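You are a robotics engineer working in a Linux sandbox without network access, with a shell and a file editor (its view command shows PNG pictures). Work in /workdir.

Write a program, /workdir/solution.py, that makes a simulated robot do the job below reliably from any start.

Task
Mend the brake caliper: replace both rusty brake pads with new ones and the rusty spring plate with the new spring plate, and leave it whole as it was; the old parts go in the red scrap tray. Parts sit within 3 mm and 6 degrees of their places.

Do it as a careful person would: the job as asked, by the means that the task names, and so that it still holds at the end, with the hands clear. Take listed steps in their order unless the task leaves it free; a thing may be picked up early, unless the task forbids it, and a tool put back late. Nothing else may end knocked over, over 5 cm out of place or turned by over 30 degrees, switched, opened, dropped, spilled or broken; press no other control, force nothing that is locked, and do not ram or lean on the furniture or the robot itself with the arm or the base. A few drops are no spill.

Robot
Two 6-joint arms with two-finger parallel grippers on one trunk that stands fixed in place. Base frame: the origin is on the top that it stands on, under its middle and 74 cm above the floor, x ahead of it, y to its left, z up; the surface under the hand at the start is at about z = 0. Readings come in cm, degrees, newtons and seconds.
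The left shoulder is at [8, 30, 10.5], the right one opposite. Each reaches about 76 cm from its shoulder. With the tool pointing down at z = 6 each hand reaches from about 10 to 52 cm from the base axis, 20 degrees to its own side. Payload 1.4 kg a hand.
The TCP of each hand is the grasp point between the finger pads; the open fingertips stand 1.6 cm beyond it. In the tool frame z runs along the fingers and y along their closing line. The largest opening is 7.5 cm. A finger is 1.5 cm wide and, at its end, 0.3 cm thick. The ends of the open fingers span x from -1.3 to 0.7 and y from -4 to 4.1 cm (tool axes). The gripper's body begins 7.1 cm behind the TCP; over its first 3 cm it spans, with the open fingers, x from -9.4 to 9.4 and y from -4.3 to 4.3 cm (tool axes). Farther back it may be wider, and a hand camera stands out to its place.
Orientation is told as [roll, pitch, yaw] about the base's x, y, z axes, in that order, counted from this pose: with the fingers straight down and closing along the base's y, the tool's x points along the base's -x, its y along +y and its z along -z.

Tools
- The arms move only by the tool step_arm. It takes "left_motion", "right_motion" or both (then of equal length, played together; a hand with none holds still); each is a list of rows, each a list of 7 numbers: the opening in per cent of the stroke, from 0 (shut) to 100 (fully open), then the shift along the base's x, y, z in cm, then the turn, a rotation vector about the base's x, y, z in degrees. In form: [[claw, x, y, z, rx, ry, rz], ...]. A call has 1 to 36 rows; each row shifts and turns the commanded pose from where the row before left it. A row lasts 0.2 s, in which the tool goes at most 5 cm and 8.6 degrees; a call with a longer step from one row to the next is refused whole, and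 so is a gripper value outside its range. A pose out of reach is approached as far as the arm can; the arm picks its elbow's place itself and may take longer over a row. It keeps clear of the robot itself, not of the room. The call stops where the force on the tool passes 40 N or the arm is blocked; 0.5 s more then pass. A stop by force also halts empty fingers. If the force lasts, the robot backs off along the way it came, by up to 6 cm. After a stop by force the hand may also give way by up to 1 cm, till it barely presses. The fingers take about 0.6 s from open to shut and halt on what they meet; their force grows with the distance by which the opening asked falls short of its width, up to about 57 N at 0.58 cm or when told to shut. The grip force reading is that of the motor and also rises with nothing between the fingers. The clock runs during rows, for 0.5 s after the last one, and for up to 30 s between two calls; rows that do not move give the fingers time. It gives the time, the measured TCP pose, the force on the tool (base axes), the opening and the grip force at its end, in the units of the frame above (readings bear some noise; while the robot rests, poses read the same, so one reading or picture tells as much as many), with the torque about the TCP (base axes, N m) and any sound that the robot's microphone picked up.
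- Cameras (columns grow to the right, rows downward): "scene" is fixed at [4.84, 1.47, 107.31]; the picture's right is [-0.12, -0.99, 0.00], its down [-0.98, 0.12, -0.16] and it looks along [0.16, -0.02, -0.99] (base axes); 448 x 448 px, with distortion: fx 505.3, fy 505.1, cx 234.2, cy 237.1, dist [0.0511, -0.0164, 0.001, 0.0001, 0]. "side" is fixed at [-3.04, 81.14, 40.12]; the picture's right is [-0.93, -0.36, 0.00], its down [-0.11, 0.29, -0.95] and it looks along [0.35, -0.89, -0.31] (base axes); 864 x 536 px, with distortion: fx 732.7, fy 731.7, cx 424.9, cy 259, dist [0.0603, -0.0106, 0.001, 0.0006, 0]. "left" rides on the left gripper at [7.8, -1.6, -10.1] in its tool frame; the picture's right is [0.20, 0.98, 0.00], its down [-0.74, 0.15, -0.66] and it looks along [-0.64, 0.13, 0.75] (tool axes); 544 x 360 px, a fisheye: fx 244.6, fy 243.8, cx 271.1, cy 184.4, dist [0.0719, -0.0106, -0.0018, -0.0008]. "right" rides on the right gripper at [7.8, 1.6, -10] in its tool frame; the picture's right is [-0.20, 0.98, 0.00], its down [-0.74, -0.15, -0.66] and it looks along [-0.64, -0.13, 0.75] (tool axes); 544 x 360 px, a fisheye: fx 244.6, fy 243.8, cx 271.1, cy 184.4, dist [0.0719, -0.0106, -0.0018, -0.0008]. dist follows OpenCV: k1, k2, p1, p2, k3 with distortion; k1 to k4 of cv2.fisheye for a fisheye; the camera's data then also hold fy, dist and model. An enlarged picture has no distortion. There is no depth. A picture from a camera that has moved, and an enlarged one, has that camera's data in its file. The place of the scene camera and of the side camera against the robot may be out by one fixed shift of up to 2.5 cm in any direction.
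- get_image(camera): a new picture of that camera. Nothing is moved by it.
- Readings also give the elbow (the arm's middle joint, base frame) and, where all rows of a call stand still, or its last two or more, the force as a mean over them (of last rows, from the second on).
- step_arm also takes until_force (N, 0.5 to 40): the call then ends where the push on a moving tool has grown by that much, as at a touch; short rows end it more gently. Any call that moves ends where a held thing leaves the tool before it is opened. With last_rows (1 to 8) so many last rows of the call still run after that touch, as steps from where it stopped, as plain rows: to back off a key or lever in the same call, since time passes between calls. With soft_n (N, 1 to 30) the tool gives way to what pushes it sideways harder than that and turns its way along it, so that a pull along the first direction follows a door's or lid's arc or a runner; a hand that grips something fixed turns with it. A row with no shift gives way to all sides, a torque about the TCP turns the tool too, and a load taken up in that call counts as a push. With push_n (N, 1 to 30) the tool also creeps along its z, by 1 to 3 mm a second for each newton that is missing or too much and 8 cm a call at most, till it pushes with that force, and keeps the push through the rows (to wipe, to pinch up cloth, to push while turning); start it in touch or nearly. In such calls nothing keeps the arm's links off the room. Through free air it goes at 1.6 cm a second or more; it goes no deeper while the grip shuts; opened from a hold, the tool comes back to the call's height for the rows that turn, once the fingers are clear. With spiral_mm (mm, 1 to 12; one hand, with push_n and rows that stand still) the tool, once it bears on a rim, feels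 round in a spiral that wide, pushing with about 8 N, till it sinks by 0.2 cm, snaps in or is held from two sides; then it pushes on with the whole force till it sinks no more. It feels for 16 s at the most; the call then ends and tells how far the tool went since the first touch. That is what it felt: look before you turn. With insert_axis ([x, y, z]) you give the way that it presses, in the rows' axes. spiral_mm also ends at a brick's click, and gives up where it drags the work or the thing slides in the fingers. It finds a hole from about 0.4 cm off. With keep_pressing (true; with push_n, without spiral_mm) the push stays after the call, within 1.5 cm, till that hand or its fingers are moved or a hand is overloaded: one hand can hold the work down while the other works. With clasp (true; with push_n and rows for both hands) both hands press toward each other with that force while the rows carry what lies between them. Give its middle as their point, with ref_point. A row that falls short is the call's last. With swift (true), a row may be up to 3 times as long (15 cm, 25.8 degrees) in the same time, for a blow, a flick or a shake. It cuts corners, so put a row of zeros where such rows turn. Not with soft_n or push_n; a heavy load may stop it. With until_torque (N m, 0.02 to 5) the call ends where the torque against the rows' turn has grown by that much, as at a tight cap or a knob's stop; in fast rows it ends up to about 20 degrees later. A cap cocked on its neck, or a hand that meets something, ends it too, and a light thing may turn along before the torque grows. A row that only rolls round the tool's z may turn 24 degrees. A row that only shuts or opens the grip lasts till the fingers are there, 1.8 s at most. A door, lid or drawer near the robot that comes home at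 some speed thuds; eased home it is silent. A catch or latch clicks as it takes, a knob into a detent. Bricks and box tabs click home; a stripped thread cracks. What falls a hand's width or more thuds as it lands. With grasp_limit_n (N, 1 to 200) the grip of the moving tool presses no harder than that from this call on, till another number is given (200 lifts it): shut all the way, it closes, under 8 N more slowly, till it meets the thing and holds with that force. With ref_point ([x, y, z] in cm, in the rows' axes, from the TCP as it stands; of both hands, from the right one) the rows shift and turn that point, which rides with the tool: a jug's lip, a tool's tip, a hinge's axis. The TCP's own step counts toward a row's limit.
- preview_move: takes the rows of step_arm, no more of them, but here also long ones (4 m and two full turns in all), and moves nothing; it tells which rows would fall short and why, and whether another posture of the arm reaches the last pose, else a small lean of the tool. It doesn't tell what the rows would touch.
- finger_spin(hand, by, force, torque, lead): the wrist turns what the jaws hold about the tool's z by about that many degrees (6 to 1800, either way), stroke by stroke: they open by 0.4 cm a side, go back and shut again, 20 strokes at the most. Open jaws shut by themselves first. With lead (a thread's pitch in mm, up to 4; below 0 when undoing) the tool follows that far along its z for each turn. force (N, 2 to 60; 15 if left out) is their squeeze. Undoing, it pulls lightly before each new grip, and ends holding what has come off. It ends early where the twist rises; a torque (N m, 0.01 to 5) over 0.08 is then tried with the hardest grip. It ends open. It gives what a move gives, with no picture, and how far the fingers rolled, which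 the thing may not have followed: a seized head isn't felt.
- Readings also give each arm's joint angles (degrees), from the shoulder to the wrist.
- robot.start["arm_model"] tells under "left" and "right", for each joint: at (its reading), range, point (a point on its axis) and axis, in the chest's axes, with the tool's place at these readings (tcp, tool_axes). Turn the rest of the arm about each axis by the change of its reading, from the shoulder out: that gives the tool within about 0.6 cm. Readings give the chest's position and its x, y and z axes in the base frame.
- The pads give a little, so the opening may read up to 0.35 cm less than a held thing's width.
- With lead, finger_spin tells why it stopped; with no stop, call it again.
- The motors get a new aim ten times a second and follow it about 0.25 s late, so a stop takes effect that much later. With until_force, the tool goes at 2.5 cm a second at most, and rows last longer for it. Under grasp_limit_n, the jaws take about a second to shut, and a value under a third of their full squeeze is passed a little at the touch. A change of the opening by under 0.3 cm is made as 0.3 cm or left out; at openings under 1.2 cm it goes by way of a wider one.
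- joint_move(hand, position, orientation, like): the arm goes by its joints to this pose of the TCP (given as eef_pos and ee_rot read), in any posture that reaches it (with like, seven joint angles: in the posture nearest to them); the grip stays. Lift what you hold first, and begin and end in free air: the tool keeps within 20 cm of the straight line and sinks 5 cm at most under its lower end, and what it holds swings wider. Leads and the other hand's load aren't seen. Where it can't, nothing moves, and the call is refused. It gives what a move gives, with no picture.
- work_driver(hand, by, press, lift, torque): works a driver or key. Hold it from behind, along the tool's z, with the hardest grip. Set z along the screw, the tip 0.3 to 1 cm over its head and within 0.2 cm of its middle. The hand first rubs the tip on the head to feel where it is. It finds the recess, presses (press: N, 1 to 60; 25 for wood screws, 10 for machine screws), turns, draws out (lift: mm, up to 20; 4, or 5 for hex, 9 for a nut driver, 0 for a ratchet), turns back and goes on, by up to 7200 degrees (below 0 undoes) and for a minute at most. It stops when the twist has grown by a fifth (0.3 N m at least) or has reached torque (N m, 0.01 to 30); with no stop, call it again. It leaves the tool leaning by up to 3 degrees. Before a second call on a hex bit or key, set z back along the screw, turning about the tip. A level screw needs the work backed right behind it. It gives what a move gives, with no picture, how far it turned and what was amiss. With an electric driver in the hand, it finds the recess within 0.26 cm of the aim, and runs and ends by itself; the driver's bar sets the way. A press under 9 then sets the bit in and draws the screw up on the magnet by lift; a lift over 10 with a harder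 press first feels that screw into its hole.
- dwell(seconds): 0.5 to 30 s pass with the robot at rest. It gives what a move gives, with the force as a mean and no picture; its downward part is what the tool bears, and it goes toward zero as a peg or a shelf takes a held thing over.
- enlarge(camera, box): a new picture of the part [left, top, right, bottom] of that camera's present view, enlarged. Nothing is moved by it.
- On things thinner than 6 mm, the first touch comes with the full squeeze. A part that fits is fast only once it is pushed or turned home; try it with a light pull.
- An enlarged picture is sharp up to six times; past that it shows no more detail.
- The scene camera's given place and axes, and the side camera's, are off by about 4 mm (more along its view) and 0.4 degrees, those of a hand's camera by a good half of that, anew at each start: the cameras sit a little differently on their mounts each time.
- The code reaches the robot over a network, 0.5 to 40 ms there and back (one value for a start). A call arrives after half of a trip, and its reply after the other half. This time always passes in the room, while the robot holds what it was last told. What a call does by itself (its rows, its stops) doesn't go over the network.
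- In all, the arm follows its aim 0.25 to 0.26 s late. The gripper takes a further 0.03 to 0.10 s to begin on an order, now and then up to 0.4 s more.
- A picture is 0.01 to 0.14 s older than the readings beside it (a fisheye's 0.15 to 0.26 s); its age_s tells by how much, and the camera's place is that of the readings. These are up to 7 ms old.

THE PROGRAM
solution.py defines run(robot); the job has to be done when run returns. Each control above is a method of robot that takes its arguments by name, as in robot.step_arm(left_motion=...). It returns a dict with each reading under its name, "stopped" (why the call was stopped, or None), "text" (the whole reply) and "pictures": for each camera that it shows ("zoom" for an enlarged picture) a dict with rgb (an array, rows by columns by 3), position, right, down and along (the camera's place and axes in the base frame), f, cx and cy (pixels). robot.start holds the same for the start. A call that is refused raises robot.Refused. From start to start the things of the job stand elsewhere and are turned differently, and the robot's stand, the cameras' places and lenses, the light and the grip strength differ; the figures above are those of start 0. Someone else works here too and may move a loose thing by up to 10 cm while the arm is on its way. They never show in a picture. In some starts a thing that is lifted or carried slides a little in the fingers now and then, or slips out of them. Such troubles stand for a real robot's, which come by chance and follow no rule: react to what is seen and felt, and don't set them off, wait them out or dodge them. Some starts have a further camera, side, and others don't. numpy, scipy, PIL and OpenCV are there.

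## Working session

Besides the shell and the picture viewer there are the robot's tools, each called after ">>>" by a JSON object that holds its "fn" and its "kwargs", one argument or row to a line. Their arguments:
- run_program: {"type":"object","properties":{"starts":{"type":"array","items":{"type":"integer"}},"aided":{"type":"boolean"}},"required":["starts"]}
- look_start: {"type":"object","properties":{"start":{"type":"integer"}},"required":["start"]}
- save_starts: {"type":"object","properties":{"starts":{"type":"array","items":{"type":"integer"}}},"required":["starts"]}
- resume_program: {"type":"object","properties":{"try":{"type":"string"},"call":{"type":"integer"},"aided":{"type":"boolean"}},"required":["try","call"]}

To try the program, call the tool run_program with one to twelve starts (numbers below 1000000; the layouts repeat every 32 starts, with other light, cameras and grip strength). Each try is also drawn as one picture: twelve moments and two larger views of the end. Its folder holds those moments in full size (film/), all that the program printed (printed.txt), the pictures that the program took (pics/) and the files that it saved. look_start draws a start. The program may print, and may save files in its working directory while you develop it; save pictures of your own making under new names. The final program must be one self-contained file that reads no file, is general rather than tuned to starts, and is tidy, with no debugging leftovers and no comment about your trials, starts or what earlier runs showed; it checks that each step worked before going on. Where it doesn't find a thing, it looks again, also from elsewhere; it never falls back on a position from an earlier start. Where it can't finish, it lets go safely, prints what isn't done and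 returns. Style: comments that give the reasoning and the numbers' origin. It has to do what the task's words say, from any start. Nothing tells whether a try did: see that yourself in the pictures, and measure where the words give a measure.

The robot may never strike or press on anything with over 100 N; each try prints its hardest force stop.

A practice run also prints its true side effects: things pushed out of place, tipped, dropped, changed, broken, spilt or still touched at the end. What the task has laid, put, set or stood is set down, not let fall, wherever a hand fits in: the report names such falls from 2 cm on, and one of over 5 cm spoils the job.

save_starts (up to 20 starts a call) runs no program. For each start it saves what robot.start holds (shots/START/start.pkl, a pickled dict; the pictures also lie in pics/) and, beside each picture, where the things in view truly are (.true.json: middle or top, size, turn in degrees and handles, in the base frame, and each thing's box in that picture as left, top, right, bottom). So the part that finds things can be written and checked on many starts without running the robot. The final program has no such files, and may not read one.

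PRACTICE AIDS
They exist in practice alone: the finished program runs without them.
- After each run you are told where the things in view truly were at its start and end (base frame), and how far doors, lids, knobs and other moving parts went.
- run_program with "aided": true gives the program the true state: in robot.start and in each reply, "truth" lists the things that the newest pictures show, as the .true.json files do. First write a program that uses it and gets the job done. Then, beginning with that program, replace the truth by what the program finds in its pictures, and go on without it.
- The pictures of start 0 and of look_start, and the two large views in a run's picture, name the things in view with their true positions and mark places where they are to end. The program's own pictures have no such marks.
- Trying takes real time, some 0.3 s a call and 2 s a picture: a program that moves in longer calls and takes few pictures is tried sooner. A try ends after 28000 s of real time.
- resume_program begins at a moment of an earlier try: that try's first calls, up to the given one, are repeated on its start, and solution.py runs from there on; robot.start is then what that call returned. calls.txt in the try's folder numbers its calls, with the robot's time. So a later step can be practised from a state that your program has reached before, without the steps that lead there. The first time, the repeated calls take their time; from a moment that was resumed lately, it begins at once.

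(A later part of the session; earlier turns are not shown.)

```bash
cd /workdir && cat dev/aid.py dev/dbg.py dev/lib.py dev/mock.py; ls runs | tail -5; cat runs/020_start9/log.txt | cut -c1-220 | head -150
```

```text
def truth_pose(truth,name,k=0):
    t=[x for x in truth if x['name']==name][k]; return flat(t['centre'][0],t['centre'][1],t['yaw'])
def aided_job(robot,cls,tr):
    C=truth_pose(tr,'rusty spring plate'); H=truth_pose(tr,'pad holder')
    cal=Thing('caliper',CALIPER,C); pins=[Thing('pin',PIN,C@M) for M in PIN_SEATS]; old=[Thing('old pad',OLD_PAD,C@M) for M in PAD_SEATS]
    ospr=Thing('old spring',OLD_SPRING,C@SPRING_SEAT); holder=Thing('holder',HOLDER,H); new=[Thing('new pad',NEW_PAD,H@M) for M in HOLDER_SEATS]
    spr=Thing('new spring',NEW_SPRING,truth_pose(tr,'new spring plate')); tray=Thing('tray',TRAY,C@move(31.5,3.5))
    side='left' if C[1,3]>0 else 'right'; arm=Arm(robot,side); arm.error[MARK]=(*C[:2,3],yaw_of(C))
    j=cls(arm,[cal,*pins,*old,ospr,holder,*new,spr,tray]); j.tray=tray; j.pins,j.old,j.ospr,j.new,j.spr,j.holder=pins,old,ospr,new,spr,holder
    idle=Arm(robot,'right' if side=='left' else 'left'); P=Planner(idle,[]); s=1 if side=='right' else -1
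    idle.travel([P.raised(idle.q,26),idle.chain.solve(tool((6+22*np.cos(.9),s*(30+22*np.sin(.9)),28),s*52,30))[0]],7)
    j.plan.fixed=[(robot_shape(idle),np.eye(4))]
    arm.travel([j.plan.raised(arm.q,19)],5)
    return j
def sequence(j):
    st=[('calibrate',j.calibrate,())]
    for p,M in zip(j.pins,PIN_SEATS): st+=[('pull',j.pull_pin,(p,M)),('lay',j.lay_pin,(p,))]
    st+=[('ospr',j.take_old_spring,(j.ospr,)),('scrap',j.scrap,(j.ospr,))]
    for p,M in zip(j.old,PAD_SEATS): st+=[('opad',j.take_old_pad,(p,M)),('scrap',j.scrap,(p,))]
    for p,M in zip(j.new,PAD_SEATS): st+=[('npad',j.take_new_pad,(p,M)),('fitpad',j.fit_pad,(p,M))]
    st+=[('nspr',j.take_new_spring,(j.spr,)),('fitspr',j.fit_spring,(j.spr,))]
    for p,M in zip(j.pins,PIN_SEATS): st+=[('takepin',j.take_pin,(p,)),('fitpin',j.fit_pin,(p,M))]
    return st
def run(robot):
    j=aided_job(robot,Job,robot.start['truth']); DBG['job']=j
    for n,f,a in sequence(j):
        log('=====',n,DBG['calls'])
        try: f(*a)
        except Trouble as e: print('TROUBLE',n,e); dump(); return
    j.arm.travel([j.plan.raised(j.arm.q,24)],5); print('done'); dump()


# ---- development only: overlays of all fits, and a log
import os, pickle, time, sys
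from PIL import Image
np.set_printoptions(precision=2,suppress=True,linewidth=200)
DBG=dict(n=0,calls=0,job=None,f=None)
_NAMES={id(globals()[n]):n for n in 'CALIPER HOLDER TRAY PIN OLD_PAD NEW_PAD OLD_SPRING NEW_SPRING PALM'.split()}
_NAMES.update({id(FINGERS[0]):'FINGERS[0]',id(FINGERS[1]):'FINGERS[1]'})
def log(*a):
    with open('log.txt','a') as f: print(*a,file=f)
def overlay(pic,shape,T,others=(),name='',img=None,col=(0,255,0)):
    e=Edges(pic,shape,inv(pic.T)@T,[(s,inv(pic.T)@M) for s,M in others],1200)
    im=pic.rgb.copy() if img is None else img
    for u in e.uv: im[int(round(u[1])),int(round(u[0]))]=col
    return im
def savefit(pic,shape,f,others,guess=None,**kw):
    DBG['n']+=1; n=f'f{DBG["n"]:03d}_{_NAMES.get(id(shape),"x")}'; im=overlay(pic,shape,f.T,others)
    cv2.putText(im,f'{n} {f.score:.2f} {f.count}',(4,14),0,.5,(255,0,255),1); Image.fromarray(im).save(n+'.jpg',quality=92)
    p=dict(pic.__dict__); p['_features']={}; p['rgb']=cv2.imencode('.png',pic.rgb)[1]
    pickle.dump(dict(pic=p,shape=_NAMES.get(id(shape)),T=f.T,guess=guess,others=[(_NAMES.get(id(s)),M) for s,M in others],**kw),open(n+'.pkl','wb'))
    return n
_fit=Hand.fit
def fit(self,pic,thing,slack,prior,guess=None):
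    f=_fit(self,pic,thing,slack,prior,guess); g=thing.T if guess is None else guess
    n=savefit(pic,thing.shape,f,self.around(thing),g,slack=slack,prior=prior,tool=self.arm.T,width=self.arm.width)
    log(' ',n,'%.2f'%f.score,f.count,gap(np.eye(4),inv(g)@f.T),'sd',np.sqrt(np.diag(f.spread))); return f
Hand.fit=fit
_take=Arm.take
def take(self,reply):
    _take(self,reply)
    if reply is self.robot.start: return
    for l in reply.get('text','').split('\n'):
        k=l.split(':')[0]
        if not (k.startswith(('left_','right_','left joints','right joints','clock','chest','picture')) or not l.strip()) and 'camera' not in l: log('   >>',l[:260])
Arm.take=take
_play=Arm.play
def play(self,path,rest=0,effort=np.zeros(6)):
    who,who2,F=DBG['who']
    try: _play(self,path,rest,effort)
    finally:
        j=DBG['job']
        if j is not None and self is j.arm and j.caliper.T is not None:
            C=j.caliper.T; R=C[:3,:3]; d=gap(self.real.forward(path[-1]),self.T); ex=''
            if who=='bear': ex='F %.1f'%norm(F)
            p=apply(inv(C),(self.T@j.plan.grip if j.plan.held else self.T)[:3,3])
            log('   ',who2[:9].ljust(9),who[:6].ljust(6),'H' if j.plan.held else 'T',p,'e',d[:3]@R,np.round(d[3:]@R,1),'f',np.round(self.force@R),'w',self.width,ex)
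Arm.play=play
_learn=Arm.learn
def learn(self,pic,fit,m):
    ok=_learn(self,pic,fit,m)
    if not ok: log('  REJECTED')
    return ok
Arm.learn=learn
REC=dict(moves=[],views=[]); _play2=Arm.play; _learn2=Arm.learn
def play(self,path,rest=0,effort=np.zeros(6)):
    j=DBG['job']; r0=self.reading.copy(); q0=self.q.copy(); k=1+(sys._getframe(1).f_code.co_name=='sail'); DBG['who']=(sys._getframe(k).f_code.co_name,sys._getframe(k+1).f_code.co_name,sys._getframe(k).f_locals.get('force'))
    _play2(self,path,rest,effort)
    if j is not None and self is j.arm:
        REC['moves'].append(dict(who=DBG['who'],r0=r0,q0=q0,path=np.array(path),aim=self.chain.solve(self.aim,self.reading)[0],reading=self.reading.copy(),q=self.q.copy(),effort=effort,drift=self.drift.copy(),held=j.plan.held and j.plan.held.name,grip=j.plan.grip,burden=self.burden,rest=rest))
Arm.play=play
def learn(self,pic,fit,m):
    REC['views'].append(dict(n=len(REC['moves']),reading=self.reading.copy(),seen=inv(pic.T)@fit.T,spread=fit.spread,score=fit.score,mark=m,held=DBG['job'].plan.held and DBG['job'].plan.held.name))
    st={k:v for k,v in self.robot.start.items() if k!='pictures'}; p=dict(self.robot.start['pictures'][self.side]); p['rgb']=np.zeros((360,544,3),np.uint8)[::1]; st['pictures']={self.side:p}
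    REC.update(start=st,side=self.side,error=self.error); return _learn2(self,pic,fit,m)
Arm.learn=learn
def dump(): pickle.dump(REC,open('rec.pkl','wb'))
import glob,pickle,sys,time,json,os
from PIL import Image
for _f in sorted(glob.glob('/workdir/src/*.py')): exec(compile(open(_f).read(),_f,'exec'))
np.set_printoptions(precision=2,suppress=True,linewidth=170)
def draw(pic,shape,T,others=(),scale=1,img=None,count=2500,col=(0,255,0)):
    e=Edges(pic,shape,T,others,count)
    im=cv2.resize(pic.rgb,None,fx=scale,fy=scale,interpolation=cv2.INTER_CUBIC) if img is None else img
    for u in (e.uv+.5)*scale-.5: im[int(round(u[1])),int(round(u[0]))]=col
    return im
def mont(ims,cols,out='/workdir/dev/m.png'):
    w=max(i.shape[1] for i in ims);h=max(i.shape[0] for i in ims)
    W=np.zeros((h*((len(ims)+cols-1)//cols),w*cols,3),np.uint8)
    for j,i in enumerate(ims): W[(j//cols)*h:(j//cols)*h+i.shape[0],(j%cols)*w:(j%cols)*w+i.shape[1]]=i
    Image.fromarray(W).save(out)
def true_pose(truth,name,k=0):
    t=[x for x in truth if x['name']==name][k]
    return flat(t['centre'][0],t['centre'][1],t['yaw'])
def all_truth(k):
    tr={}
    for f in sorted(glob.glob(f'/workdir/shots/{k}/pics/*.true.json')):
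        for x in json.load(open(f))['things']: tr[x['name']]=x
    return tr
DBG=dict(calls=0); log=lambda *a:None
def loadfit(f):
    d=pickle.load(open(f,'rb')); p=Picture.__new__(Picture); p.__dict__=d['pic']
    if p.rgb.ndim<3: p.rgb=cv2.imdecode(p.rgb,1)
    d['pic']=p; d['shape']=eval(d['shape']); d['others']=[(eval(n),M) for n,M in d['others'] if n]; return d
exec(open('/workdir/dev/lib.py').read())
exec(open('/workdir/dev/aid.py').read())
from scipy.spatial.transform import Rotation
class Mock:
    def __init__(s,k):
        s.start=pickle.load(open(f'/workdir/shots/{k}/start.pkl','rb')); s.T={h:read_pose(s.start,h) for h in('left','right')}; s.w=7.5; s.path=[]; s.rows=0; s.calls=0; s.thick=None; s.ch={h:Chain(s.start,h) for h in s.T}; s.q={h:s.ch[h].home for h in s.T}
    def reply(s):
        r=dict(stopped=None,text='')
        for h,T in s.T.items(): r.update({h+'_eef_pos':T[:3,3],h+'_ee_rot':Rotation.from_matrix(T[:3,:3]@DOWN).as_euler('xyz',degrees=True),h+'_finger_gap':s.w,h+'_ft_force':[0,0,0],h+'_joint angles':np.insert(s.q[h],2,0)})
        return r
    def step_arm(s,**k):
        s.calls+=1
        for h in s.T:
            for r in k.get(h+'_motion',[]): s.T[h]=nudge(s.T[h],np.array(r[1:])); s.w=max(r[0]*.075,s.thick or 0); s.path.append((h,s.T[h])); s.rows+=1; s.q[h]=s.ch[h].solve(s.T[h],s.q[h])[0]
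        return s.reply()
LAG=LAG*0; YIELD=YIELD*0; FLEX=FLEX*0
def _drive(self,R,point,way,length,force): self.glide(pose(way*min(length,4))@self.T); return 4,10
Arm.drive=_drive; Arm.bend=lambda s,q,e:np.zeros(6)
class MJ(Job):
    def sight_caliper(s,*a): return True
    def sight(s,*a): return True
    def sight_held(s,*a): return True
    def close_on(s,t,g,w,th): s.arm.robot.thick=th-.1; super().close_on(t,g,w,th)
def box(x):
    a,b,c=x['size']
    if x['name']=='leaflet': return Shape(placed(plate(GREY,(-21,21),[(-9.7,0),(9.7,0),(9.7,26.5)]),np.eye(4))),flat(*x['centre'][:2],x['yaw'])
    return Shape(block(GREY,(-a/2,a/2),(-b/2,b/2),(0,c))),flat(*x['centre'][:2],x['yaw'])
if __name__=='__main__':
  for k in map(int,sys.argv[1:]):
    r=Mock(k); tr=all_truth(k); j=aided_job(r,MJ,list(tr.values())); t0=time.time(); out=[]
    ob={n:box(tr[n]) for n in ['leaflet','caliper cleaner aerosol','pad paste tub','caliper brush'] if n in tr}
    for n,f,a in sequence(j):
        r.path=[]; t1=time.time()
        try: f(*a)
        except Trouble as e:
            import traceback; out.append(f'{n}:{e} @'+','.join(f'{x.name}:{x.lineno}' for x in traceback.extract_tb(e.__traceback__)[1:3])); j.plan.held=None
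            if a: a[0].T=None
            if n not in('scrap','nspr','npad','fitpad','fitspr'): break
            continue
        except (TypeError,ValueError,AttributeError): continue
        if time.time()-t1>8: out.append(f'{n} slow {time.time()-t1:.0f}')
        if n=='scrap': out.append('%s'%np.round(apply(inv(j.tray.T),a[0].middle())[:2]))
        q=None
        for h,T in r.path:
            q=j.arm.real.solve(T,q)[0]; Tt,jt,ax=j.arm.real.walk(q); P=np.vstack([apply(T,np.vstack([PALM_POINTS,*FINGER_POINTS])),jt[3:5]]); rad=np.r_[np.zeros(len(P)-2),4.5,4.5]
            for on,o in ob.items():
                d=distance(P,rad,[o],3)
                if d<3: out.append(f'{n} near {on[:9]} {d:.1f}')
    seen={}
    for o in out: key=o.rsplit(' ',1)[0] if 'near' in o else o; seen[key]=min(seen.get(key,o),o,key=lambda v:float(v.rsplit(' ',1)[1]) if 'near' in v else 0)
    print(k,'%.0fs'%(time.time()-t0),r.calls,r.rows,list(seen.values()),flush=True)
019_start20
019_start5
019_start9
020_start5
020_start9
===== calibrate 0
    go        travel T [-3.56 -5.77 21.71] e [-0.02 -0.03  0.02] [-0.1 -0.1  0.2] f [2. 2. 4.] w 7.5 
  f001_CALIPER 0.43 748 [ 0.25 -0.5  -0.37 -1.88 -0.13  1.54] sd [0.03 0.03 0.06 0.19 0.23 0.15]
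    go        travel T [-0.19 -7.3  18.14] e [ 0.06 -0.    0.04] [-0.  -0.2 -0.2] f [-1. -1.  2.] w 7.5 
  f002_CALIPER 0.46 735 [ 0.15 -0.29 -0.19 -0.12 -0.31 -0.11] sd [0.02 0.03 0.04 0.17 0.16 0.11]
    go        travel T [-3.33 -5.21 16.51] e [-0.08 -0.05  0.03] [ 0.2 -0.1  0.1] f [3. 2. 4.] w 7.5 
  f003_CALIPER 0.46 756 [-0.04 -0.27 -0.33 -0.27  0.24 -0.05] sd [0.02 0.03 0.04 0.23 0.2  0.15]
    go        travel T [-7.48 -6.02 13.78] e [-0.07  0.03 -0.02] [-0.1  0.3  0.1] f [0. 2. 3.] w 7.5 
  f004_CALIPER 0.42 667 [ 0.07 -0.08  0.06 -0.43  0.02 -0.45] sd [0.04 0.03 0.03 0.19 0.32 0.2 ]
    go        travel T [-2.19 -9.33 13.8 ] e [-0.   -0.01  0.  ] [-0.  -0.  -0.1] f [-0.  1. -3.] w 7.5 
  f005_CALIPER 0.50 722 [-0.16 -0.06 -0.06 -0.11  0.32  0.04] sd [0.02 0.02 0.03 0.18 0.11 0.13]
    go        travel T [-3.14 -5.07 16.36] e [ 0.07  0.12 -0.12] [-0.3  0.2  0.1] f [-1. -3. -3.] w 7.5 
  f006_CALIPER 0.48 821 [ 0.06  0.04  0.04 -0.05  0.03 -0.22] sd [0.01 0.02 0.03 0.1  0.12 0.09]
    go        travel T [-6.53 -2.4  15.97] e [-0.04 -0.09 -0.05] [-0.3  0.1  0.3] f [ 1. -6. -4.] w 7.5 
  f007_CALIPER 0.42 761 [-0.04  0.05  0.03  0.09  0.08 -0.14] sd [0.02 0.01 0.03 0.1  0.14 0.08]
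    go        travel T [-1.76 -2.84 17.57] e [0.   0.03 0.01] [-0.2 -0.1 -0.1] f [-3. -2. -3.] w 7.5 
  f008_CALIPER 0.45 724 [-0.05 -0.    0.03  0.05  0.07  0.07] sd [0.02 0.02 0.03 0.12 0.14 0.1 ]
    go        travel T [ 1.2  -7.46 16.78] e [ 0.09  0.01 -0.01] [ 0.  -0.4 -0.1] f [4. 2. 4.] w 7.5 
  f009_CALIPER 0.43 742 [ 0.02  0.04 -0.    0.15 -0.17  0.25] sd [0.01 0.02 0.03 0.13 0.12 0.1 ]
    go        travel T [-7.59 -0.98 14.19] e [-0.11  0.11 -0.13] [ 0.4  0.6 -0. ] f [ 1. -4.  0.] w 7.5 
  f010_CALIPER 0.42 679 [-0.03  0.04  0.01  0.04  0.01 -0.08] sd [0.03 0.02 0.03 0.14 0.23 0.14]
===== pull 0
    go        travel T [ 5.81 -3.88 14.23] e [ 0.03 -0.08  0.06] [-0.2  0.2 -0.2] f [4. 4. 4.] w 3.03 
  f011_CALIPER 0.50 518 [ 0.02 -0.05 -0.01 -0.24 -0.44  0.05] sd [0.04 0.03 0.02 0.26 0.25 0.14]
    settle    glide  T [ 5.36 -3.87 11.11] e [-0.11 -0.07 -0.05] [-0.2  0.2  0.2] f [6. 6. 1.] w 3.03 
    settle    glide  T [ 5.45 -3.75 11.06] e [-0.02  0.05 -0.11] [ 0.  -0.1  0.1] f [-1. -2. -3.] w 3.03 
    settle    glide  T [ 5.47 -3.87 11.14] e [-0.01 -0.07 -0.03] [0. 0. 0.] f [ 0.  1. -1.] w 3.03 
    close_on  push   T [ 5.25 -3.87 10.21] e [-0.13 -0.04  0.05] [-0.3  0.2 -0.1] f [1. 2. 3.] w 3.03 
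    close_on  push   T [ 5.17 -3.78  9.07] e [-0.11  0.02 -0.1 ] [-0.   0.1  0. ] f [3. 4. 2.] w 3.03 
    drive     bear   H [ 4.07 -3.98  8.45] e [ 0.07 -0.12 -0.03] [-0.2 -0.1 -0.2] f [-3. -1. -2.] w 1.17 F 6.0
    drive     bear   H [ 4.04 -4.    8.43] e [-0.03 -0.01 -0.02] [-0.2 -0.  -0.2] f [-6.  3.  1.] w 1.17 F 8.0
    drive     bear   H [ 4.01 -3.98  8.43] e [-0.03  0.02 -0.  ] [ 0.2  0.  -0.2] f [-7.  3. -0.] w 1.17 F 10.0
    drive     bear   H [ 4.08 -3.97  8.42] e [ 0.07  0.02 -0.01] [ 0.1 -0.1 -0.1] f [-14.  -5.  -4.] w 1.17 F 12.0
    drive     bear   H [ 4.25 -4.    8.44] e [ 0.16 -0.03  0.03] [-0.1 -0.4 -0.1] f [-17.  -6.  -4.] w 1.17 F 14.0
    drive     bear   H [ 4.51 -3.96  8.48] e [0.26 0.03 0.04] [-0.  -0.6 -0.3] f [-19.  -6.  -5.] w 1.17 F 14.7
    drive     bear   H [ 4.93 -3.97  8.49] e [ 0.4  -0.01  0.01] [-0.  -0.7 -0.3] f [-18.  -3.  -6.] w 1.17 F 15.2
    drive     bear   H [ 5.35 -3.97  8.5 ] e [0.41 0.   0.01] [ 0.1 -0.7 -0.2] f [-20.  -5.  -6.] w 1.17 F 15.3
    drive     bear   H [ 5.69 -3.96  8.48] e [ 0.34  0.02 -0.02] [ 0.1 -0.8 -0. ] f [-19.  -8.  -6.] w 1.17 F 15.3
    drive     bear   H [ 6.11 -3.98  8.5 ] e [ 0.41 -0.03  0.03] [ 0.1 -0.9 -0.2] f [-20.  -7.  -8.] w 1.17 F 15.6
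    drive     bear   H [ 6.71 -3.98  8.49] e [ 0.58  0.   -0.01] [ 0.2 -1.  -0.2] f [-21.  -6.  -8.] w 1.17 F 15.7
    drive     bear   H [ 7.2  -3.98  8.48] e [ 0.48 -0.   -0.01] [ 0.2 -1.2 -0.1] f [-20.  -7.  -6.] w 1.17 F 15.3
    drive     bear   H [ 7.69 -3.97  8.48] e [ 0.47  0.01 -0.  ] [ 0.1 -1.3  0.1] f [-19.  -7.  -6.] w 1.17 F 15.2
   >> heard: pop
    drive     bear   H [13.02 -2.69  9.07] e [5.17 1.23 0.81] [  2.4 -12.6  -1.2] f [-7. -5. -3.] w 1.17 F 15.1
    pull_pin  glide  H [14.67 -3.88  8.58] e [ 0.17 -0.03  0.11] [ 0.2 -0.5 -0.4] f [-7. -4. -3.] w 1.17 
  f012_PIN 0.18 333 [ 0.29 -0.01  0.52  0.    6.35  0.02] sd [0.07 0.02 0.12 0.2  1.25 0.17]
  f013_PIN 0.20 329 [ 0.37 -0.    0.33  0.    2.92 -0.01] sd [0.06 0.02 0.1  0.2  1.28 0.17]
  f014_PIN 0.17 333 [ 0.2  -0.    0.21  0.    0.02 -0.02] sd [0.1  0.02 0.12 0.2  1.09 0.17]
  f015_PIN 0.46 346 [-0.01 -0.01  0.47  0.01  7.33  0.02] sd [0.05 0.01 0.05 0.2  0.72 0.16]
  f016_PIN 0.47 342 [-0.13  0.01 -0.02  0.    2.68 -0.07] sd [0.05 0.01 0.04 0.2  0.67 0.16]
  f017_PIN 0.44 339 [ 0.18  0.02 -0.3  -0.   -4.08 -0.12] sd [0.05 0.01 0.04 0.2  0.69 0.16]
  f018_PIN 0.22 267 [ 0.17 -0.   -0.17  0.   -0.73 -0.03] sd [0.07 0.02 0.04 0.2  0.55 0.17]
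===== lay 0
    go        travel H [  5.09 -16.54   4.2 ] e [-0.12 -0.01 -0.01] [-0.2  0.2  0.2] f [-0.  0.  3.] w 1.17 
    settle    glide  H [  4.94 -16.69   2.22] e [-0.27 -0.16  0.  ] [-0.4  0.5  0.1] f [-0.  0.  3.] w 1.17 
    settle    glide  H [  5.2  -16.54   2.19] e [-0.02 -0.01 -0.01] [-0.1  0.   0.1] f [-2. -0. -0.] w 1.17 
    lay_pin   push   H [  5.02 -16.58   1.19] e [-0.19 -0.04 -0.02] [-0.2  0.4  0.1] f [-1.  0.  4.] w 1.17 
    let_go    glide  T [  6.21 -15.95   6.94] e [0.15 0.08 0.07] [ 0.3 -0.5 -0. ] f [ 0.  1. -4.] w 2.46 
  f019_PIN 0.48 319 [-0.11 -0.12 -0.09 -0.    0.13 -0.09] sd [0.08 0.02 0.09 0.4  0.37 0.13]
===== pull 0
    go        travel T [ 5.8   2.76 13.98] e [ 0.02 -0.05 -0.1 ] [-0.1 -0.   0.1] f [-5. -6. -4.] w 2.97 
  f020_CALIPER 0.39 794 [-0.03 -0.04  0.01  0.14  0.7  -0.15] sd [0.01 0.02 0.03 0.17 0.11 0.09]
    settle    glide  T [ 5.45  3.27 11.12] e [-0.03 -0.07 -0.01] [-0.2  0.3  0. ] f [ 1. -1.  2.] w 2.97 
    close_on  push   T [ 5.39  3.49 10.2 ] e [0.03 0.02 0.06] [ 0.   0.  -0.1] f [ 1. -0.  2.] w 2.97 
    close_on  push   T [5.23 3.65 9.24] e [-0.05 -0.03  0.08] [0.  0.1 0. ] f [0. 0. 2.] w 2.97 
    drive     bear   H [4.15 3.72 8.51] e [ 0.15 -0.13  0.02] [-0.3 -0.1 -0.1] f [-10.  -8.  -4.] w 1.17 F 6.0
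    drive     bear   H [4.14 3.67 8.49] e [-0.02 -0.04 -0.02] [-0.3 -0.1 -0.2] f [-5.  5.  1.] w 1.17 F 6.7
    drive     bear   H [4.08 3.67 8.48] e [-0.05  0.   -0.02] [-0.1  0.2 -0.2] f [-8.  4. -1.] w 1.17 F 8.7
    drive     bear   H [4.07 3.67 8.48] e [-0.01 -0.    0.01] [-0.1  0.2 -0.1] f [-4.  7.  3.] w 1.17 F 10.7
    drive     bear   H [4.25 3.67 8.51] e [ 0.17 -0.    0.03] [ 0.1 -0.1 -0.2] f [-9.  2.  0.] w 1.17 F 12.7
    drive     bear   H [4.59 3.66 8.51] e [ 0.33 -0.01  0.01] [-0.  -0.6 -0.4] f [-17.  -7.  -5.] w 1.17 F 13.4
    drive     bear   H [4.94 3.7  8.53] e [0.35 0.05 0.02] [-0.1 -0.8 -0.1] f [-18.  -8.  -5.] w 1.17 F 13.7
    drive     bear   H [5.35 3.69 8.53] e [ 0.39 -0.01 -0.  ] [-0.2 -0.8 -0.1] f [-18.  -6.  -4.] w 1.17 F 13.9
    drive     bear   H [5.85 3.68 8.53] e [ 0.49 -0.    0.01] [-0.2 -0.9 -0.2] f [-18.  -7.  -5.] w 1.17 F 14.1
    drive     bear   H [6.43 3.67 8.51] e [ 0.57 -0.02 -0.02] [-0.1 -1.2 -0.3] f [-19.  -7.  -5.] w 1.17 F 13.9
    drive     bear   H [6.96 3.7  8.56] e [0.52 0.04 0.05] [-0.1 -1.4 -0.2] f [-19.  -8.  -5.] w 1.17 F 13.6
    drive     bear   H [7.57 3.69 8.57] e [ 0.59 -0.01  0.  ] [-0.2 -1.4 -0.2] f [-19.  -7.  -5.] w 1.17 F 13.4
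   >> heard: pop
    drive     bear   H [11.17  4.01  8.83] e [3.48 0.3  0.4 ] [ 0.5 -8.4 -1.3] f [-7. -8. -2.] w 1.17 F 13.0
    pull_pin  glide  H [14.59  3.9   8.61] e [0.08 0.05 0.13] [ 0.1 -0.4 -0.3] f [-8. -7. -3.] w 1.14 
  f021_PIN 0.16 341 [ 0.37 -0.02  0.7   0.01  6.39  0.02] sd [0.07 0.02 0.13 0.2  1.31 0.17]
  f022_PIN 0.17 335 [ 0.22 -0.02  0.56  0.01  0.8  -0.01] sd [0.07 0.02 0.12 0.2  1.24 0.17]
  f023_PIN 0.16 341 [ 0.01 -0.03  0.35  0.01  2.73  0.04] sd [0.09 0.02 0.11 0.2  1.1  0.17]
  f024_PIN 0.34 349 [-0.09  0.04  0.58 -0.01  8.99 -0.22] sd [0.06 0.01 0.05 0.2  0.73 0.16]
  f025_PIN 0.39 344 [-0.14  0.01 -0.04  0.    2.75 -0.06] sd [0.06 0.01 0.05 0.2  0.68 0.16]
  f026_PIN 0.39 342 [ 0.11  0.03 -0.13 -0.   -5.11 -0.16] sd [0.05 0.01 0.04 0.2  0.76 0.17]
  f027_PIN 0.20 284 [ 0.06 -0.01 -0.16  0.   -0.83 -0.03] sd [0.06 0.02 0.04 0.2  0.5  0.17]
===== lay 0
    go        travel H [ 15.6  -21.79   4.07] e [ 0.01 -0.11  0.01] [-0.2 -0.   0. ] f [-1. -1.  3.] w 1.14 
    settle    glide  H [ 15.48 -21.65   2.04] e [-0.11  0.02 -0.03] [ 0.   0.2 -0.1] f [0. 0. 2.] w 1.14 
    lay_pin   push   H [ 15.62 -21.73   1.2 ] e [ 0.03 -0.05  0.13] [ 0.   0.4 -0.1] f [-1. -0.  4.] w 1.14 
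    let_go    glide  T [ 16.99 -21.37   7.05] e [ 0.18  0.09 -0.01] [ 0.1 -0.4 -0. ] f [ 1. -0. -4.] w 2.46 
  f028_PIN 0.60 290 [ 0.27  0.62 -0.04  0.07  0.09  1.5 ] sd [0.09 0.01 0.1  0.4  0.37 0.14]
===== ospr 0
    go        travel T [-0.49  0.1  15.07] e [ 0.    0.1  -0.05] [-0.3  0.1 -0.1] f [3. 7. 4.] w 2.76 
  f029_CALIPER 0.47 648 [ 0.19 -0.05  0.02  0.09 -0.35 -0.09] sd [0.02 0.02 0.02 0.15 0.16 0.12]
    settle    glide  T [-0.45 -0.06 13.25] e [ 0.05 -0.06  0.03] [-0.   0.2 -0.2] f [2. 6. 3.] w 2.76 
    close_on  push   T [-0.54 -0.15 11.8 ] e [-0.07 -0.12 -0.14] [-0.3  0.3 -0. ] f [2. 5. 2.] w 2.76 
    close_on  push   T [-0.53 -0.08 10.58] e [-0.03 -0.08 -0.05] [-0.1  0.1  0.1] f [1. 4. 1.] w 2.76 
    take_old  push   H [-0.    0.08  7.97] e [-0.    0.01 -0.03] [0.1 0.  0. ] f [ 0. -1. -3.] w 1.53 
    take_old  push   H [0.06 0.08 8.84] e [0.06 0.01 0.04] [0.1 0.  0. ] f [-2. -3. -3.] w 1.53 
    take_old  push   H [-0.01  0.11  9.63] e [-0.01  0.04  0.03] [0.1 0.  0. ] f [-1. -3. -3.] w 1.53 
    take_old_ glide  H [ 0.03  0.04 12.7 ] e [0.03 0.03 0.  ] [ 0.2 -0.  -0.2] f [-3. -5. -4.] w 1.53 
===== scrap 0
    go        travel H [37.58  8.6   5.81] e [0.07 0.08 0.37] [ 0.2 -0.4  0.3] f [-5. -4.  0.] w 1.53 
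  f030_OLD_SPRING 0.50 774 [ 0.   -0.07 -0.04 -0.2  -0.34  0.03] sd [0.03 0.01 0.03 0.14 0.38 0.15]
    settle    glide  H [37.3   8.35  2.43] e [-0.18 -0.13 -0.47] [-0.5  0.5 -0.2] f [13.  9.  1.] w 1.53 
    settle    glide  H [37.66  8.64  3.04] e [0.14 0.13 0.1 ] [ 0.3 -0.4 -0.2] f [-4. -2. -3.] w 1.53 
    scrap     push   H [37.37  8.39  2.14] e [-0.12 -0.1  -0.27] [-0.2  0.4 -0.1] f [ 4.  3. -3.] w 1.53 
    scrap     push   H [37.47  8.51  2.05] e [-0.03  0.02  0.12] [-0.1  0.  -0.1] f [5. 3. 2.] w 1.53 
    scrap     push   H [37.75  8.57  1.72] e [0.22 0.05 0.27] [ 0.4 -0.6 -0.1] f [11.  8.  3.] w 1.53 
    let_go    glide  T [33.79  6.39  8.15] e [ 0.05  0.09 -0.13] [-0.1  0.   0.1] f [11.  7.  1.] w 3.54 
===== opad 0
    go        travel T [ 2.09 -0.61 15.45] e [-0.23 -0.06  0.05] [-0.3  0.1 -0. ] f [4. 5. 2.] w 2.43 
  f031_CALIPER 0.53 751 [-0.03 -0.    0.03 -0.11  0.04  0.1 ] sd [0.01 0.03 0.02 0.14 0.09 0.09]
    settle    glide  T [ 2.21 -0.62 13.52] e [-0.11 -0.07  0.02] [-0.3  0.1 -0.1] f [3. 5. 3.] w 2.43 
    settle    glide  T [ 2.42 -0.52 13.51] e [0.1  0.02 0.  ] [ 0.  -0.1 -0.2] f [ 0.  0. -2.] w 2.43 
    close_on  push   T [ 2.2  -0.65 12.16] e [-0.18 -0.12 -0.04] [-0.3  0.2  0.1] f [5. 4. 2.] w 2.43 
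    close_on  push   T [ 2.32 -0.73 10.92] e [ 0.   -0.18  0.01] [-0.2  0.1 -0. ] f [2. 2. 3.] w 2.43 
    take_old  push   H [ 2.63 -0.    3.63] e [0.05 0.   0.09] [-0.   0.1  0. ] f [-4. -3. -6.] w 0.48 
    take_old  push   H [2.65 0.02 4.26] e [ 0.06  0.01 -0.02] [ 0.1  0.  -0.1] f [-1. -0. -7.] w 0.48 
    take_old  push   H [2.6  0.   4.89] e [ 0.01 -0.01 -0.13] [0.1 0.  0.1] f [-0.  1. -6.] w 0.48 
    take_old  push   H [2.62 0.05 5.84] e [0.03 0.03 0.08] [0.1 0.  0.1] f [-5. -5. -5.] w 0.48 
    take_old  push   H [ 2.64 -0.04  6.54] e [ 0.07 -0.05  0.04] [ 0.1  0.1 -0.1] f [-4. -5. -7.] w 0.48 
    take_old  push   H [ 2.63 -0.04  7.29] e [ 0.05 -0.05  0.05] [ 0.1  0.1 -0.1] f [-5. -5. -7.] w 0.48 
    take_old  push   H [ 2.6  -0.03  8.03] e [ 0.03 -0.04  0.05] [ 0.1  0.1 -0.1] f [-6. -4. -8.] w 0.48 
    take_old  push   H [ 2.66 -0.01  8.79] e [ 0.08 -0.02  0.07] [ 0.1  0.1 -0.1] f [-5. -5. -7.] w 0.48 
    take_old  push   H [2.65 0.01 9.55] e [ 0.06 -0.01  0.09] [ 0.2  0.  -0.1] f [-5. -6. -8.] w 0.48 
    take_old  push   H [ 2.64  0.01 10.21] e [0.07 0.   0.01] [ 0.1  0.1 -0.1] f [-5. -6. -8.] w 0.48 
===== scrap 0
    go        travel H [39.7  -1.76  5.42] e [-0.14 -0.23 -0.12] [-0.4  0.7  0.1] f [0. 1. 1.] w 0.48 
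  f032_OLD_PAD 0.65 648 [ 0.05  0.16  0.06  1.16 -0.15  0.08] sd [0.01 0.04 0.06 0.35 0.14 0.12]
    settle    glide  H [39.57 -1.58  2.95] e [-0.27 -0.11 -0.11] [-0.   0.7  0.3] f [ 1. -1.  1.] w 0.48 
    settle    glide  H [39.85 -1.56  3.17] e [-0.03 -0.08  0.05] [0.1 0.1 0.1] f [-8. -6. -3.] w 0.48 
    scrap     push   H [39.71 -1.59  2.37] e [-0.15 -0.09 -0.21] [-0.   0.5  0. ] f [ 0.  0. -0.] w 0.48 
    scrap     push   H [39.81 -1.53  2.08] e [-0.06 -0.04 -0.02] [0.  0.3 0.1] f [ 1. -0.  1.] w 0.48 
    scrap     push   H [39.97 -1.46  1.8 ] e [0.06 0.01 0.15] [ 0.4 -0.1 -0. ] f [-0. -0.  2.] w 0.48 
    let_go    glide  T [31.58 -2.97 10.96] e [0.21 0.11 0.08] [ 0.5 -0.9 -0. ] f [ 7.  4. -0.] w 7.5 
===== opad 0
    go        travel T [-2.27 -0.34 15.39] e [ 0.05  0.21 -0.01] [-0.1 -0.2  0.2] f [3. 3. 4.] w 2.43 
  f033_CALIPER 0.46 772 [-0.04  0.04  0.    0.    0.04  0.04] sd [0.01 0.02 0.02 0.12 0.1  0.09]
    settle    glide  T [-2.3  -0.64 13.43] e [ 0.02 -0.1  -0.07] [-0.2  0.  -0. ] f [3. 6. 3.] w 2.43 
    settle    glide  T [-2.18 -0.47 13.5 ] e [ 0.14  0.07 -0.01] [ 0.3 -0.2 -0.1] f [-1. -2. -2.] w 2.43 
    settle    glide  T [-2.31 -0.48 13.61] e [0.01 0.06 0.11] [ 0.1 -0.1  0.2] f [-3. -4. -3.] w 2.43 
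    settle    glide  T [-2.29 -0.52 13.63] e [0.03 0.03 0.12] [ 0.  -0.2  0. ] f [-0. -0.  2.] w 2.43 
    settle    glide  T [-2.25 -0.57 13.42] e [ 0.07 -0.02 -0.09] [ 0.  -0.1 -0.1] f [2. 3. 3.] w 2.43 
    close_on  push   T [-2.39 -0.72 12.08] e [-0.11 -0.17 -0.08] [-0.4  0.2  0.2] f [3. 4. 2.] w 2.43 
    close_on  push   T [-2.3  -0.73 10.85] e [ 0.02 -0.18 -0.05] [-0.2  0.2 -0. ] f [1. 0. 2.] w 2.43 
    take_old  push   H [-2.52  0.02  3.55] e [0.   0.03 0.01] [-0. -0. -0.] f [-1.  0. -6.] w 0.48 
    take_old  push   H [-2.56  0.1   4.28] e [-0.03  0.1   0.  ] [ 0.  -0.   0.1] f [ 1. -1. -7.] w 0.48 
```

```bash
cd /workdir && sed -n '150,260p' runs/020_start9/log.txt | cut -c1-170; ls runs/020_start9 | grep -v '^f0' ; cat runs/020_start9/printed.txt | tail -5; head -c 600 runs/020_start9/calls.txt; tail -n 12 runs/020_start9/calls.txt | cut -c1-200
```

```text
    take_old  push   H [-2.56  0.1   4.28] e [-0.03  0.1   0.  ] [ 0.  -0.   0.1] f [ 1. -1. -7.] w 0.48 
    take_old  push   H [-2.56  0.05  5.  ] e [-0.03  0.06 -0.02] [-0.1 -0.  -0. ] f [-0. -1. -6.] w 0.48 
    take_old  push   H [-2.53  0.04  5.76] e [-0.    0.03  0.  ] [ 0.   0.  -0.1] f [-2. -2. -6.] w 0.48 
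    take_old  push   H [-2.55 -0.03  6.44] e [ 0.   -0.04 -0.06] [ 0.   0.2 -0. ] f [-2. -2. -6.] w 0.48 
    take_old  push   H [-2.55  0.04  7.26] e [-0.02  0.02  0.02] [0.1 0.  0.1] f [-3. -6. -6.] w 0.48 
    take_old  push   H [-2.5   0.09  8.02] e [0.04 0.07 0.04] [ 0.1  0.1 -0. ] f [-3. -5. -7.] w 0.48 
    take_old  push   H [-2.48  0.02  8.74] e [ 0.06 -0.    0.02] [ 0.1  0.1 -0.1] f [-4. -5. -7.] w 0.48 
    take_old  push   H [-2.52  0.03  9.45] e [ 0.02  0.01 -0.01] [ 0.1  0.1 -0.1] f [-3. -6. -7.] w 0.48 
    take_old  push   H [-2.5   0.05 10.17] e [ 0.03  0.03 -0.03] [ 0.1  0.1 -0.1] f [-2. -5. -8.] w 0.48 
===== scrap 0
    go        travel H [28.51 10.72  5.76] e [0.09 0.   0.19] [-0.4 -0.8  0.1] f [-15.  -4.  -5.] w 0.48 
  f034_OLD_PAD 0.39 499 [-0.03  0.03  0.34 -1.62  0.12  0.09] sd [0.02 0.04 0.08 0.36 0.15 0.14]
    settle    glide  H [28.75 10.65  2.97] e [ 0.3  -0.06 -0.08] [-0.6 -0.5 -0.5] f [-14.  -5.  -5.] w 0.48 
    settle    glide  H [28.69 10.74  3.13] e [0.27 0.   0.03] [-0.2 -0.5 -0.2] f [-8. -3. -4.] w 0.48 
    settle    glide  H [28.2  10.59  2.48] e [-0.14 -0.12 -0.6 ] [-0.5  0.5 -0.1] f [16.  5. -3.] w 0.48 
    settle    glide  H [28.4  10.69  2.88] e [ 0.02 -0.04 -0.22] [-0.3 -0.1 -0. ] f [-3. -0. -7.] w 0.48 
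    scrap     push   H [28.39 10.67  2.85] e [ 0.03 -0.06  0.25] [-0.2 -0.1 -0. ] f [-2. -1. -1.] w 0.48 
    scrap     push   H [28.45 10.65  2.54] e [ 0.09 -0.09  0.42] [-0.1  0.   0. ] f [-1. -1.  0.] w 0.48 
    let_go    glide  T [29.28  2.23 11.07] e [-0.03  0.11  0.05] [0.6 0.4 0.1] f [ 1.  1. -4.] w 7.5 
===== npad 0
    go        travel T [-14.48 -10.16  13.11] e [-0.17 -0.03 -0.09] [0.3 0.3 0.1] f [1. 3. 4.] w 2.64 
  f035_NEW_PAD 0.50 672 [-0.05  0.   -0.08 -0.21  0.04  0.6 ] sd [0.02 0.05 0.05 0.26 0.18 0.14]
    settle    glide  T [-14.6   -9.39  10.75] e [-0.11 -0.1  -0.12] [-0.2  0.5 -0.1] f [1. 0. 3.] w 2.64 
    settle    glide  T [-14.58  -9.15  10.87] e [-0.09  0.14  0.  ] [0.3 0.1 0.1] f [-1. -2. -4.] w 2.64 
    settle    glide  T [-14.44  -9.28  10.92] e [0.05 0.02 0.05] [ 0.2  0.2 -0.3] f [-1.  4.  0.] w 2.64 
    close_on  push   T [-14.6   -9.04   9.65] e [-0.06 -0.19 -0.03] [-0.8  0.3  0.2] f [2. 0. 3.] w 2.64 
    close_on  push   T [-14.69  -8.62   8.38] e [-0.04 -0.19 -0.04] [-0.7  0.3  0. ] f [ 2. -1.  2.] w 2.64 
    take_new  push   H [-14.58  -7.73   1.31] e [-0.02  0.12 -0.01] [0.2 0.  0.1] f [ 0. -0. -6.] w 0.48 
    take_new  push   H [-14.61  -7.83   2.3 ] e [-0.04  0.05 -0.01] [ 0.1  0.1 -0. ] f [ 0.  0. -7.] w 0.48 
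    take_new  push   H [-14.57  -8.01   3.26] e [ 0.01 -0.1  -0.05] [-0.2  0.1 -0.1] f [ 0. -2. -7.] w 0.48 
===== fitpad 0
    go        travel H [ 1.96  0.01 10.18] e [ 0.02  0.01 -0.02] [0.  0.1 0.1] f [5. 6. 2.] w 0.48 
  f036_CALIPER 0.51 778 [-0.09  0.03  0.01 -0.1   0.03  0.2 ] sd [0.01 0.03 0.02 0.15 0.08 0.08]
  f037_NEW_PAD 0.45 664 [ 0.06  0.07  0.09  0.76 -0.06  0.04] sd [0.02 0.04 0.07 0.39 0.15 0.13]
    settle    glide  H [1.74 0.11 9.93] e [-0.21  0.1   0.13] [0.1 0.1 0.3] f [ 1. -1.  0.] w 0.48 
    settle    glide  H [ 1.97 -0.03  9.81] e [ 0.02 -0.02  0.02] [-0.1  0.1 -0.2] f [-2. -3. -4.] w 0.48 
    fit_pad   push   H [ 1.84 -0.09  9.28] e [-0.09 -0.05 -0.02] [-0.2  0.3 -0. ] f [5. 7. 1.] w 0.48 
    fit_pad   push   H [ 1.86 -0.08  8.74] e [-0.07 -0.05 -0.06] [-0.2  0.3 -0.1] f [4. 6. 1.] w 0.48 
    fit_pad   push   H [1.92 0.02 8.27] e [-0.02  0.03 -0.03] [-0.   0.2 -0.1] f [ 5.  6. -0.] w 0.48 
    fit_pad   push   H [ 1.95 -0.02  7.77] e [ 0.01 -0.01 -0.03] [-0.   0.2 -0.1] f [5. 7. 1.] w 0.48 
    fit_pad   push   H [ 1.95 -0.01  7.3 ] e [-0.   -0.01  0.  ] [ 0.1  0.1 -0. ] f [4. 7. 1.] w 0.48 
    fit_pad   push   H [ 2.51 -0.01  7.38] e [ 0.09 -0.03  0.08] [ 0.2 -0.1 -0.1] f [-5. -5. -7.] w 0.48 
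    fit_pad   push   H [ 2.71 -0.03  7.32] e [-0.11 -0.05  0.02] [ 0.2  0.  -0.1] f [-6. -5. -8.] w 0.48 
    fit_pad   push   H [ 2.69 -0.02  6.78] e [-0.09 -0.04  0.05] [0.1 0.3 0. ] f [-0. -0.  0.] w 0.48 
    fit_pad   push   H [ 2.71 -0.04  6.19] e [-0.07 -0.04  0.04] [ 0.   0.3 -0. ] f [ 1.  3. -0.] w 0.48 
    fit_pad   push   H [ 2.73 -0.04  5.7 ] e [-0.04 -0.04  0.12] [-0.   0.4 -0.1] f [ 1.  4. -1.] w 0.48 
    fit_pad   push   H [ 2.7  -0.05  4.95] e [-0.08 -0.01 -0.05] [-0.2  0.3  0. ] f [ 5.  5. -0.] w 0.48 
    fit_pad   push   H [ 2.76 -0.07  4.41] e [-0.02 -0.05 -0.01] [-0.1  0.3 -0.1] f [ 6.  6. -0.] w 0.48 
    fit_pad   push   H [ 2.73 -0.06  3.8 ] e [-0.05 -0.04 -0.05] [-0.1  0.3 -0.1] f [ 5.  6. -1.] w 0.48 
    fit_pad   push   H [ 2.73 -0.07  3.26] e [-0.05 -0.06 -0.01] [-0.   0.3 -0.2] f [ 3.  3. -1.] w 0.48 
    fit_pad   push   H [ 2.7  -0.06  2.83] e [-0.09 -0.04  0.13] [-0.1  0.3 -0.1] f [2. 2. 4.] w 0.48 
    let_go    glide  T [ 2.44 -0.45 15.31] e [ 0.01  0.06 -0.05] [ 0.3 -0.2  0.1] f [-5. -4. -4.] w 2.37 
===== npad 0
    go        travel T [-20.72 -11.35  13.23] e [ 0.11 -0.07  0.03] [-0.   0.2  0. ] f [2. 3. 4.] w 2.67 
  f038_NEW_PAD 0.49 544 [ 0.05  0.02 -0.1   0.11 -0.17  0.6 ] sd [0.02 0.07 0.06 0.32 0.18 0.16]
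    settle    glide  T [-20.85 -10.6   10.76] e [ 0.13 -0.12 -0.09] [-0.7 -0.  -0.4] f [-1. -1.  2.] w 2.67 
    settle    glide  T [-21.04 -10.35  10.84] e [-0.06  0.12 -0.01] [0.2 0.1 0. ] f [1. 3. 2.] w 2.67 
    settle    glide  T [-20.86 -10.42  10.91] e [0.12 0.06 0.06] [ 0.3 -0.   0.1] f [-0.  0.  0.] w 2.67 
    settle    glide  T [-20.91 -10.49  10.84] e [ 0.07 -0.01 -0.01] [-0.1 -0.1  0. ] f [ 2. -1. -1.] w 2.67 
    close_on  push   T [-21.08 -10.27   9.6 ] e [-0.04 -0.22 -0.02] [-0.7 -0.   0. ] f [1. 0. 3.] w 2.67 
    close_on  push   T [-21.06  -9.85   8.34] e [ 0.09 -0.24 -0.06] [-0.6  0.1 -0.2] f [-1.  1.  2.] w 2.67 
    take_new  push   H [-21.68  -9.08   1.24] e [-0.1   0.04 -0.06] [0.1 0.1 0.3] f [ 1.  2. -7.] w 0.48 
    take_new  push   H [-21.66  -9.07   2.25] e [-0.09  0.06 -0.06] [0.1 0.  0.3] f [ 0. -3. -6.] w 0.48 
    take_new  push   H [-21.67  -9.09   3.25] e [-0.1   0.03 -0.05] [0.1 0.  0.3] f [-0. -3. -7.] w 0.48 
===== fitpad 0
    go        travel H [-2.17  0.05 10.16] e [-0.17  0.06 -0.04] [-0.1  0.2  0.1] f [4. 5. 1.] w 0.48 
  f039_CALIPER 0.51 685 [-0.04  0.03 -0.01 -0.06 -0.1   0.09] sd [0.01 0.02 0.02 0.14 0.1  0.09]
  f040_NEW_PAD 0.40 492 [-0.07 -0.07  0.2  -0.86  0.13  0.06] sd [0.02 0.04 0.07 0.32 0.14 0.14]
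    settle    glide  H [-2.11  0.    9.86] e [-0.17  0.    0.06] [ 0.  -0.2  0.3] f [ 0. -0.  0.] w 0.48 
    settle    glide  H [-1.98  0.04  9.74] e [-0.02  0.05 -0.05] [-0.  -0.1  0.1] f [-3. -5. -6.] w 0.48 
    fit_pad   push   H [-2.09  0.    9.28] e [-0.1   0.05 -0.02] [-0.3  0.1  0.1] f [4. 5. 0.] w 0.48 
    fit_pad   push   H [-2.02 -0.05  8.77] e [-0.04 -0.02 -0.03] [-0.2  0.1 -0.1] f [3. 6. 1.] w 0.48 
    fit_pad   push   H [-2.06  0.05  8.29] e [-0.06  0.05 -0.01] [-0.   0.2  0. ] f [4. 7. 1.] w 0.48 
    fit_pad   push   H [-2.01 -0.01  7.82] e [-0.02  0.    0.02] [-0.1  0.2 -0.2] f [5. 6. 0.] w 0.48 
    fit_pad   push   H [-2.11  0.01  7.31] e [-0.12  0.01  0.01] [0.  0.2 0. ] f [4. 6. 1.] w 0.48 
    fit_pad   push   H [-2.46  0.04  7.26] e [-0.06  0.06 -0.04] [-0.2  0.1  0. ] f [5. 5. 0.] w 0.48 
    fit_pad   push   H [-2.64  0.01  7.28] e [ 0.09  0.05 -0.01] [-0.2 -0.7 -0. ] f [5. 6. 1.] w 0.48 
    fit_pad   push   H [-2.62  0.02  6.85] e [0.11 0.05 0.13] [-0.2 -0.7  0. ] f [1. 4. 0.] w 0.48 
    fit_pad   push   H [-2.64 -0.    6.26] e [0.1  0.03 0.12] [-0.2 -0.6  0.1] f [2. 5. 1.] w 0.48 
    fit_pad   push   H [-2.66 -0.01  5.63] e [0.1  0.   0.06] [-0.1 -0.5  0.1] f [4. 6. 1.] w 0.48 
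    fit_pad   push   H [-2.69  0.09  4.99] e [ 0.07  0.09 -0.01] [-0.  -0.5  0.1] f [ 5.  6. -1.] w 0.48 
    fit_pad   push   H [-2.62  0.08  4.43] e [0.15 0.06 0.  ] [ 0.1 -0.4 -0. ] f [4. 4. 0.] w 0.48 
    fit_pad   push   H [-2.62  0.08  3.87] e [0.15 0.07 0.02] [ 0.1 -0.4 -0.1] f [ 4.  4. -0.] w 0.48 
    fit_pad   push   H [-2.73  0.12  3.42] e [0.05 0.11 0.15] [ 0.1 -0.3  0.1] f [ 0. -1.  0.] w 0.48 
    fit_pad   push   H [-2.65  0.06  2.88] e [0.12 0.05 0.18] [ 0.1 -0.4  0.2] f [ 1. -0.  0.] w 0.48 
    let_go    glide  T [-2.53 -0.15 15.28] e [ 0.01  0.12 -0.01] [ 0.2 -0.2  0.1] f [-3. -5. -4.] w 2.37 
===== nspr 0
    go        travel T [-30.45  -0.15   8.12] e [-0.02 -0.19 -0.05] [-0.3 -0.  -0. ] f [-2.  5.  2.] w 3.57 
  f041_NEW_SPRING 0.02 725 [ 1.51  0.27  0.03 -0.    0.03  1.88] sd [0.09 0.02 0.08 0.34 0.38 0.57]
calls.txt
film
film.png
log.txt
pics
printed.txt
rec.pkl
solution.py
TROUBLE nspr the new spring is not where it was
1 4.4 s step_arm
2 6.3 s step_arm
3 8.4 s step_arm
4 9.6 s dwell
5 9.6 s enlarge
6 12.6 s step_arm
7 13.8 s dwell
8 13.8 s enlarge
9 16.8 s step_arm
10 18.0 s dwell
11 18.0 s enlarge
12 21.3 s step_arm
13 22.5 s dwell
14 22.5 s enlarge
15 25.7 s step_arm
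16 26.9 s dwell
17 26.9 s enlarge
18 30.2 s step_arm
19 31.4 s dwell
20 31.4 s enlarge
21 34.1 s step_arm
22 35.3 s dwell
23 35.3 s enlarge
24 38.6 s step_arm
25 39.8 s dwell
26 39.8 s enlarge
27 42.1 s step_arm
28 43.3 s dwell
29 43.3 s enlarge
30 46.7 s step_arm
31 47.9 s dwell
32 47.9 s enlarge
33 51.4 s step_arm
34 52.6 s dwell
35 52.6 s e240 265.0 s step_arm
241 265.7 s step_arm
242 266.4 s step_arm
243 267.1 s step_arm
244 267.8 s step_arm
245 268.5 s step_arm
246 269.2 s step_arm
247 270.1 s step_arm
248 271.6 s step_arm
249 277.4 s step_arm
250 278.6 s dwell
251 278.6 s enlarge
```

View /workdir/start0/pics/000_side.png

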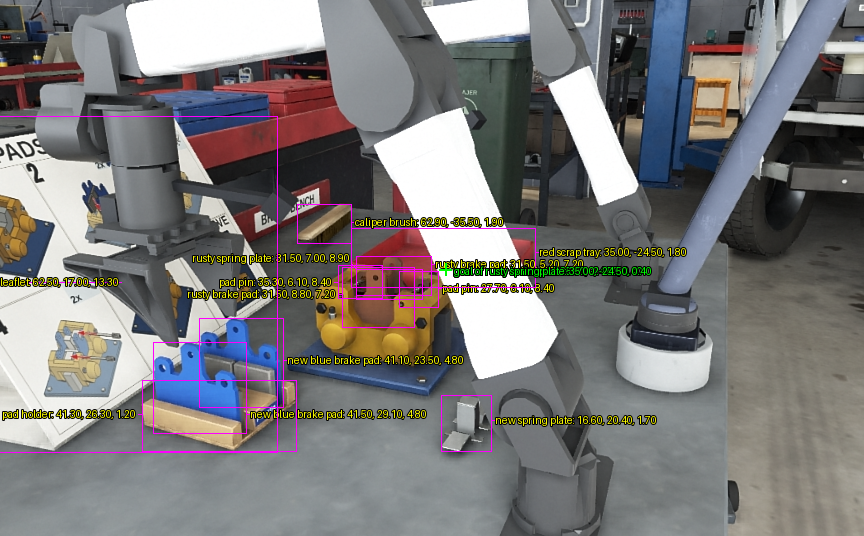

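```bash
cd /workdir && cat dev/mont.py && python3 dev/mont.py dev/m.png 6 0.6 $(for k in 0 1 2 3 4 5 6 7 8 9 10 11 12 13 14 15 16 17 18 19 20 21 22 23; do ls shots/$k/pics/*scene.png; done)
```

```text
import sys
from PIL import Image
# usage: mont.py out cols scale files...
out,cols,scale=sys.argv[1],int(sys.argv[2]),float(sys.argv[3])
ims=[Image.open(f).convert('RGB') for f in sys.argv[4:]]
ims=[i.resize((int(i.width*scale),int(i.height*scale)),Image.LANCZOS) for i in ims]
w=max(i.width for i in ims);h=max(i.height for i in ims)
rows=(len(ims)+cols-1)//cols
W=Image.new('RGB',(w*cols,h*rows))
for j,i in enumerate(ims): W.paste(i,((j%cols)*w,(j//cols)*h))
W.save(out)
```

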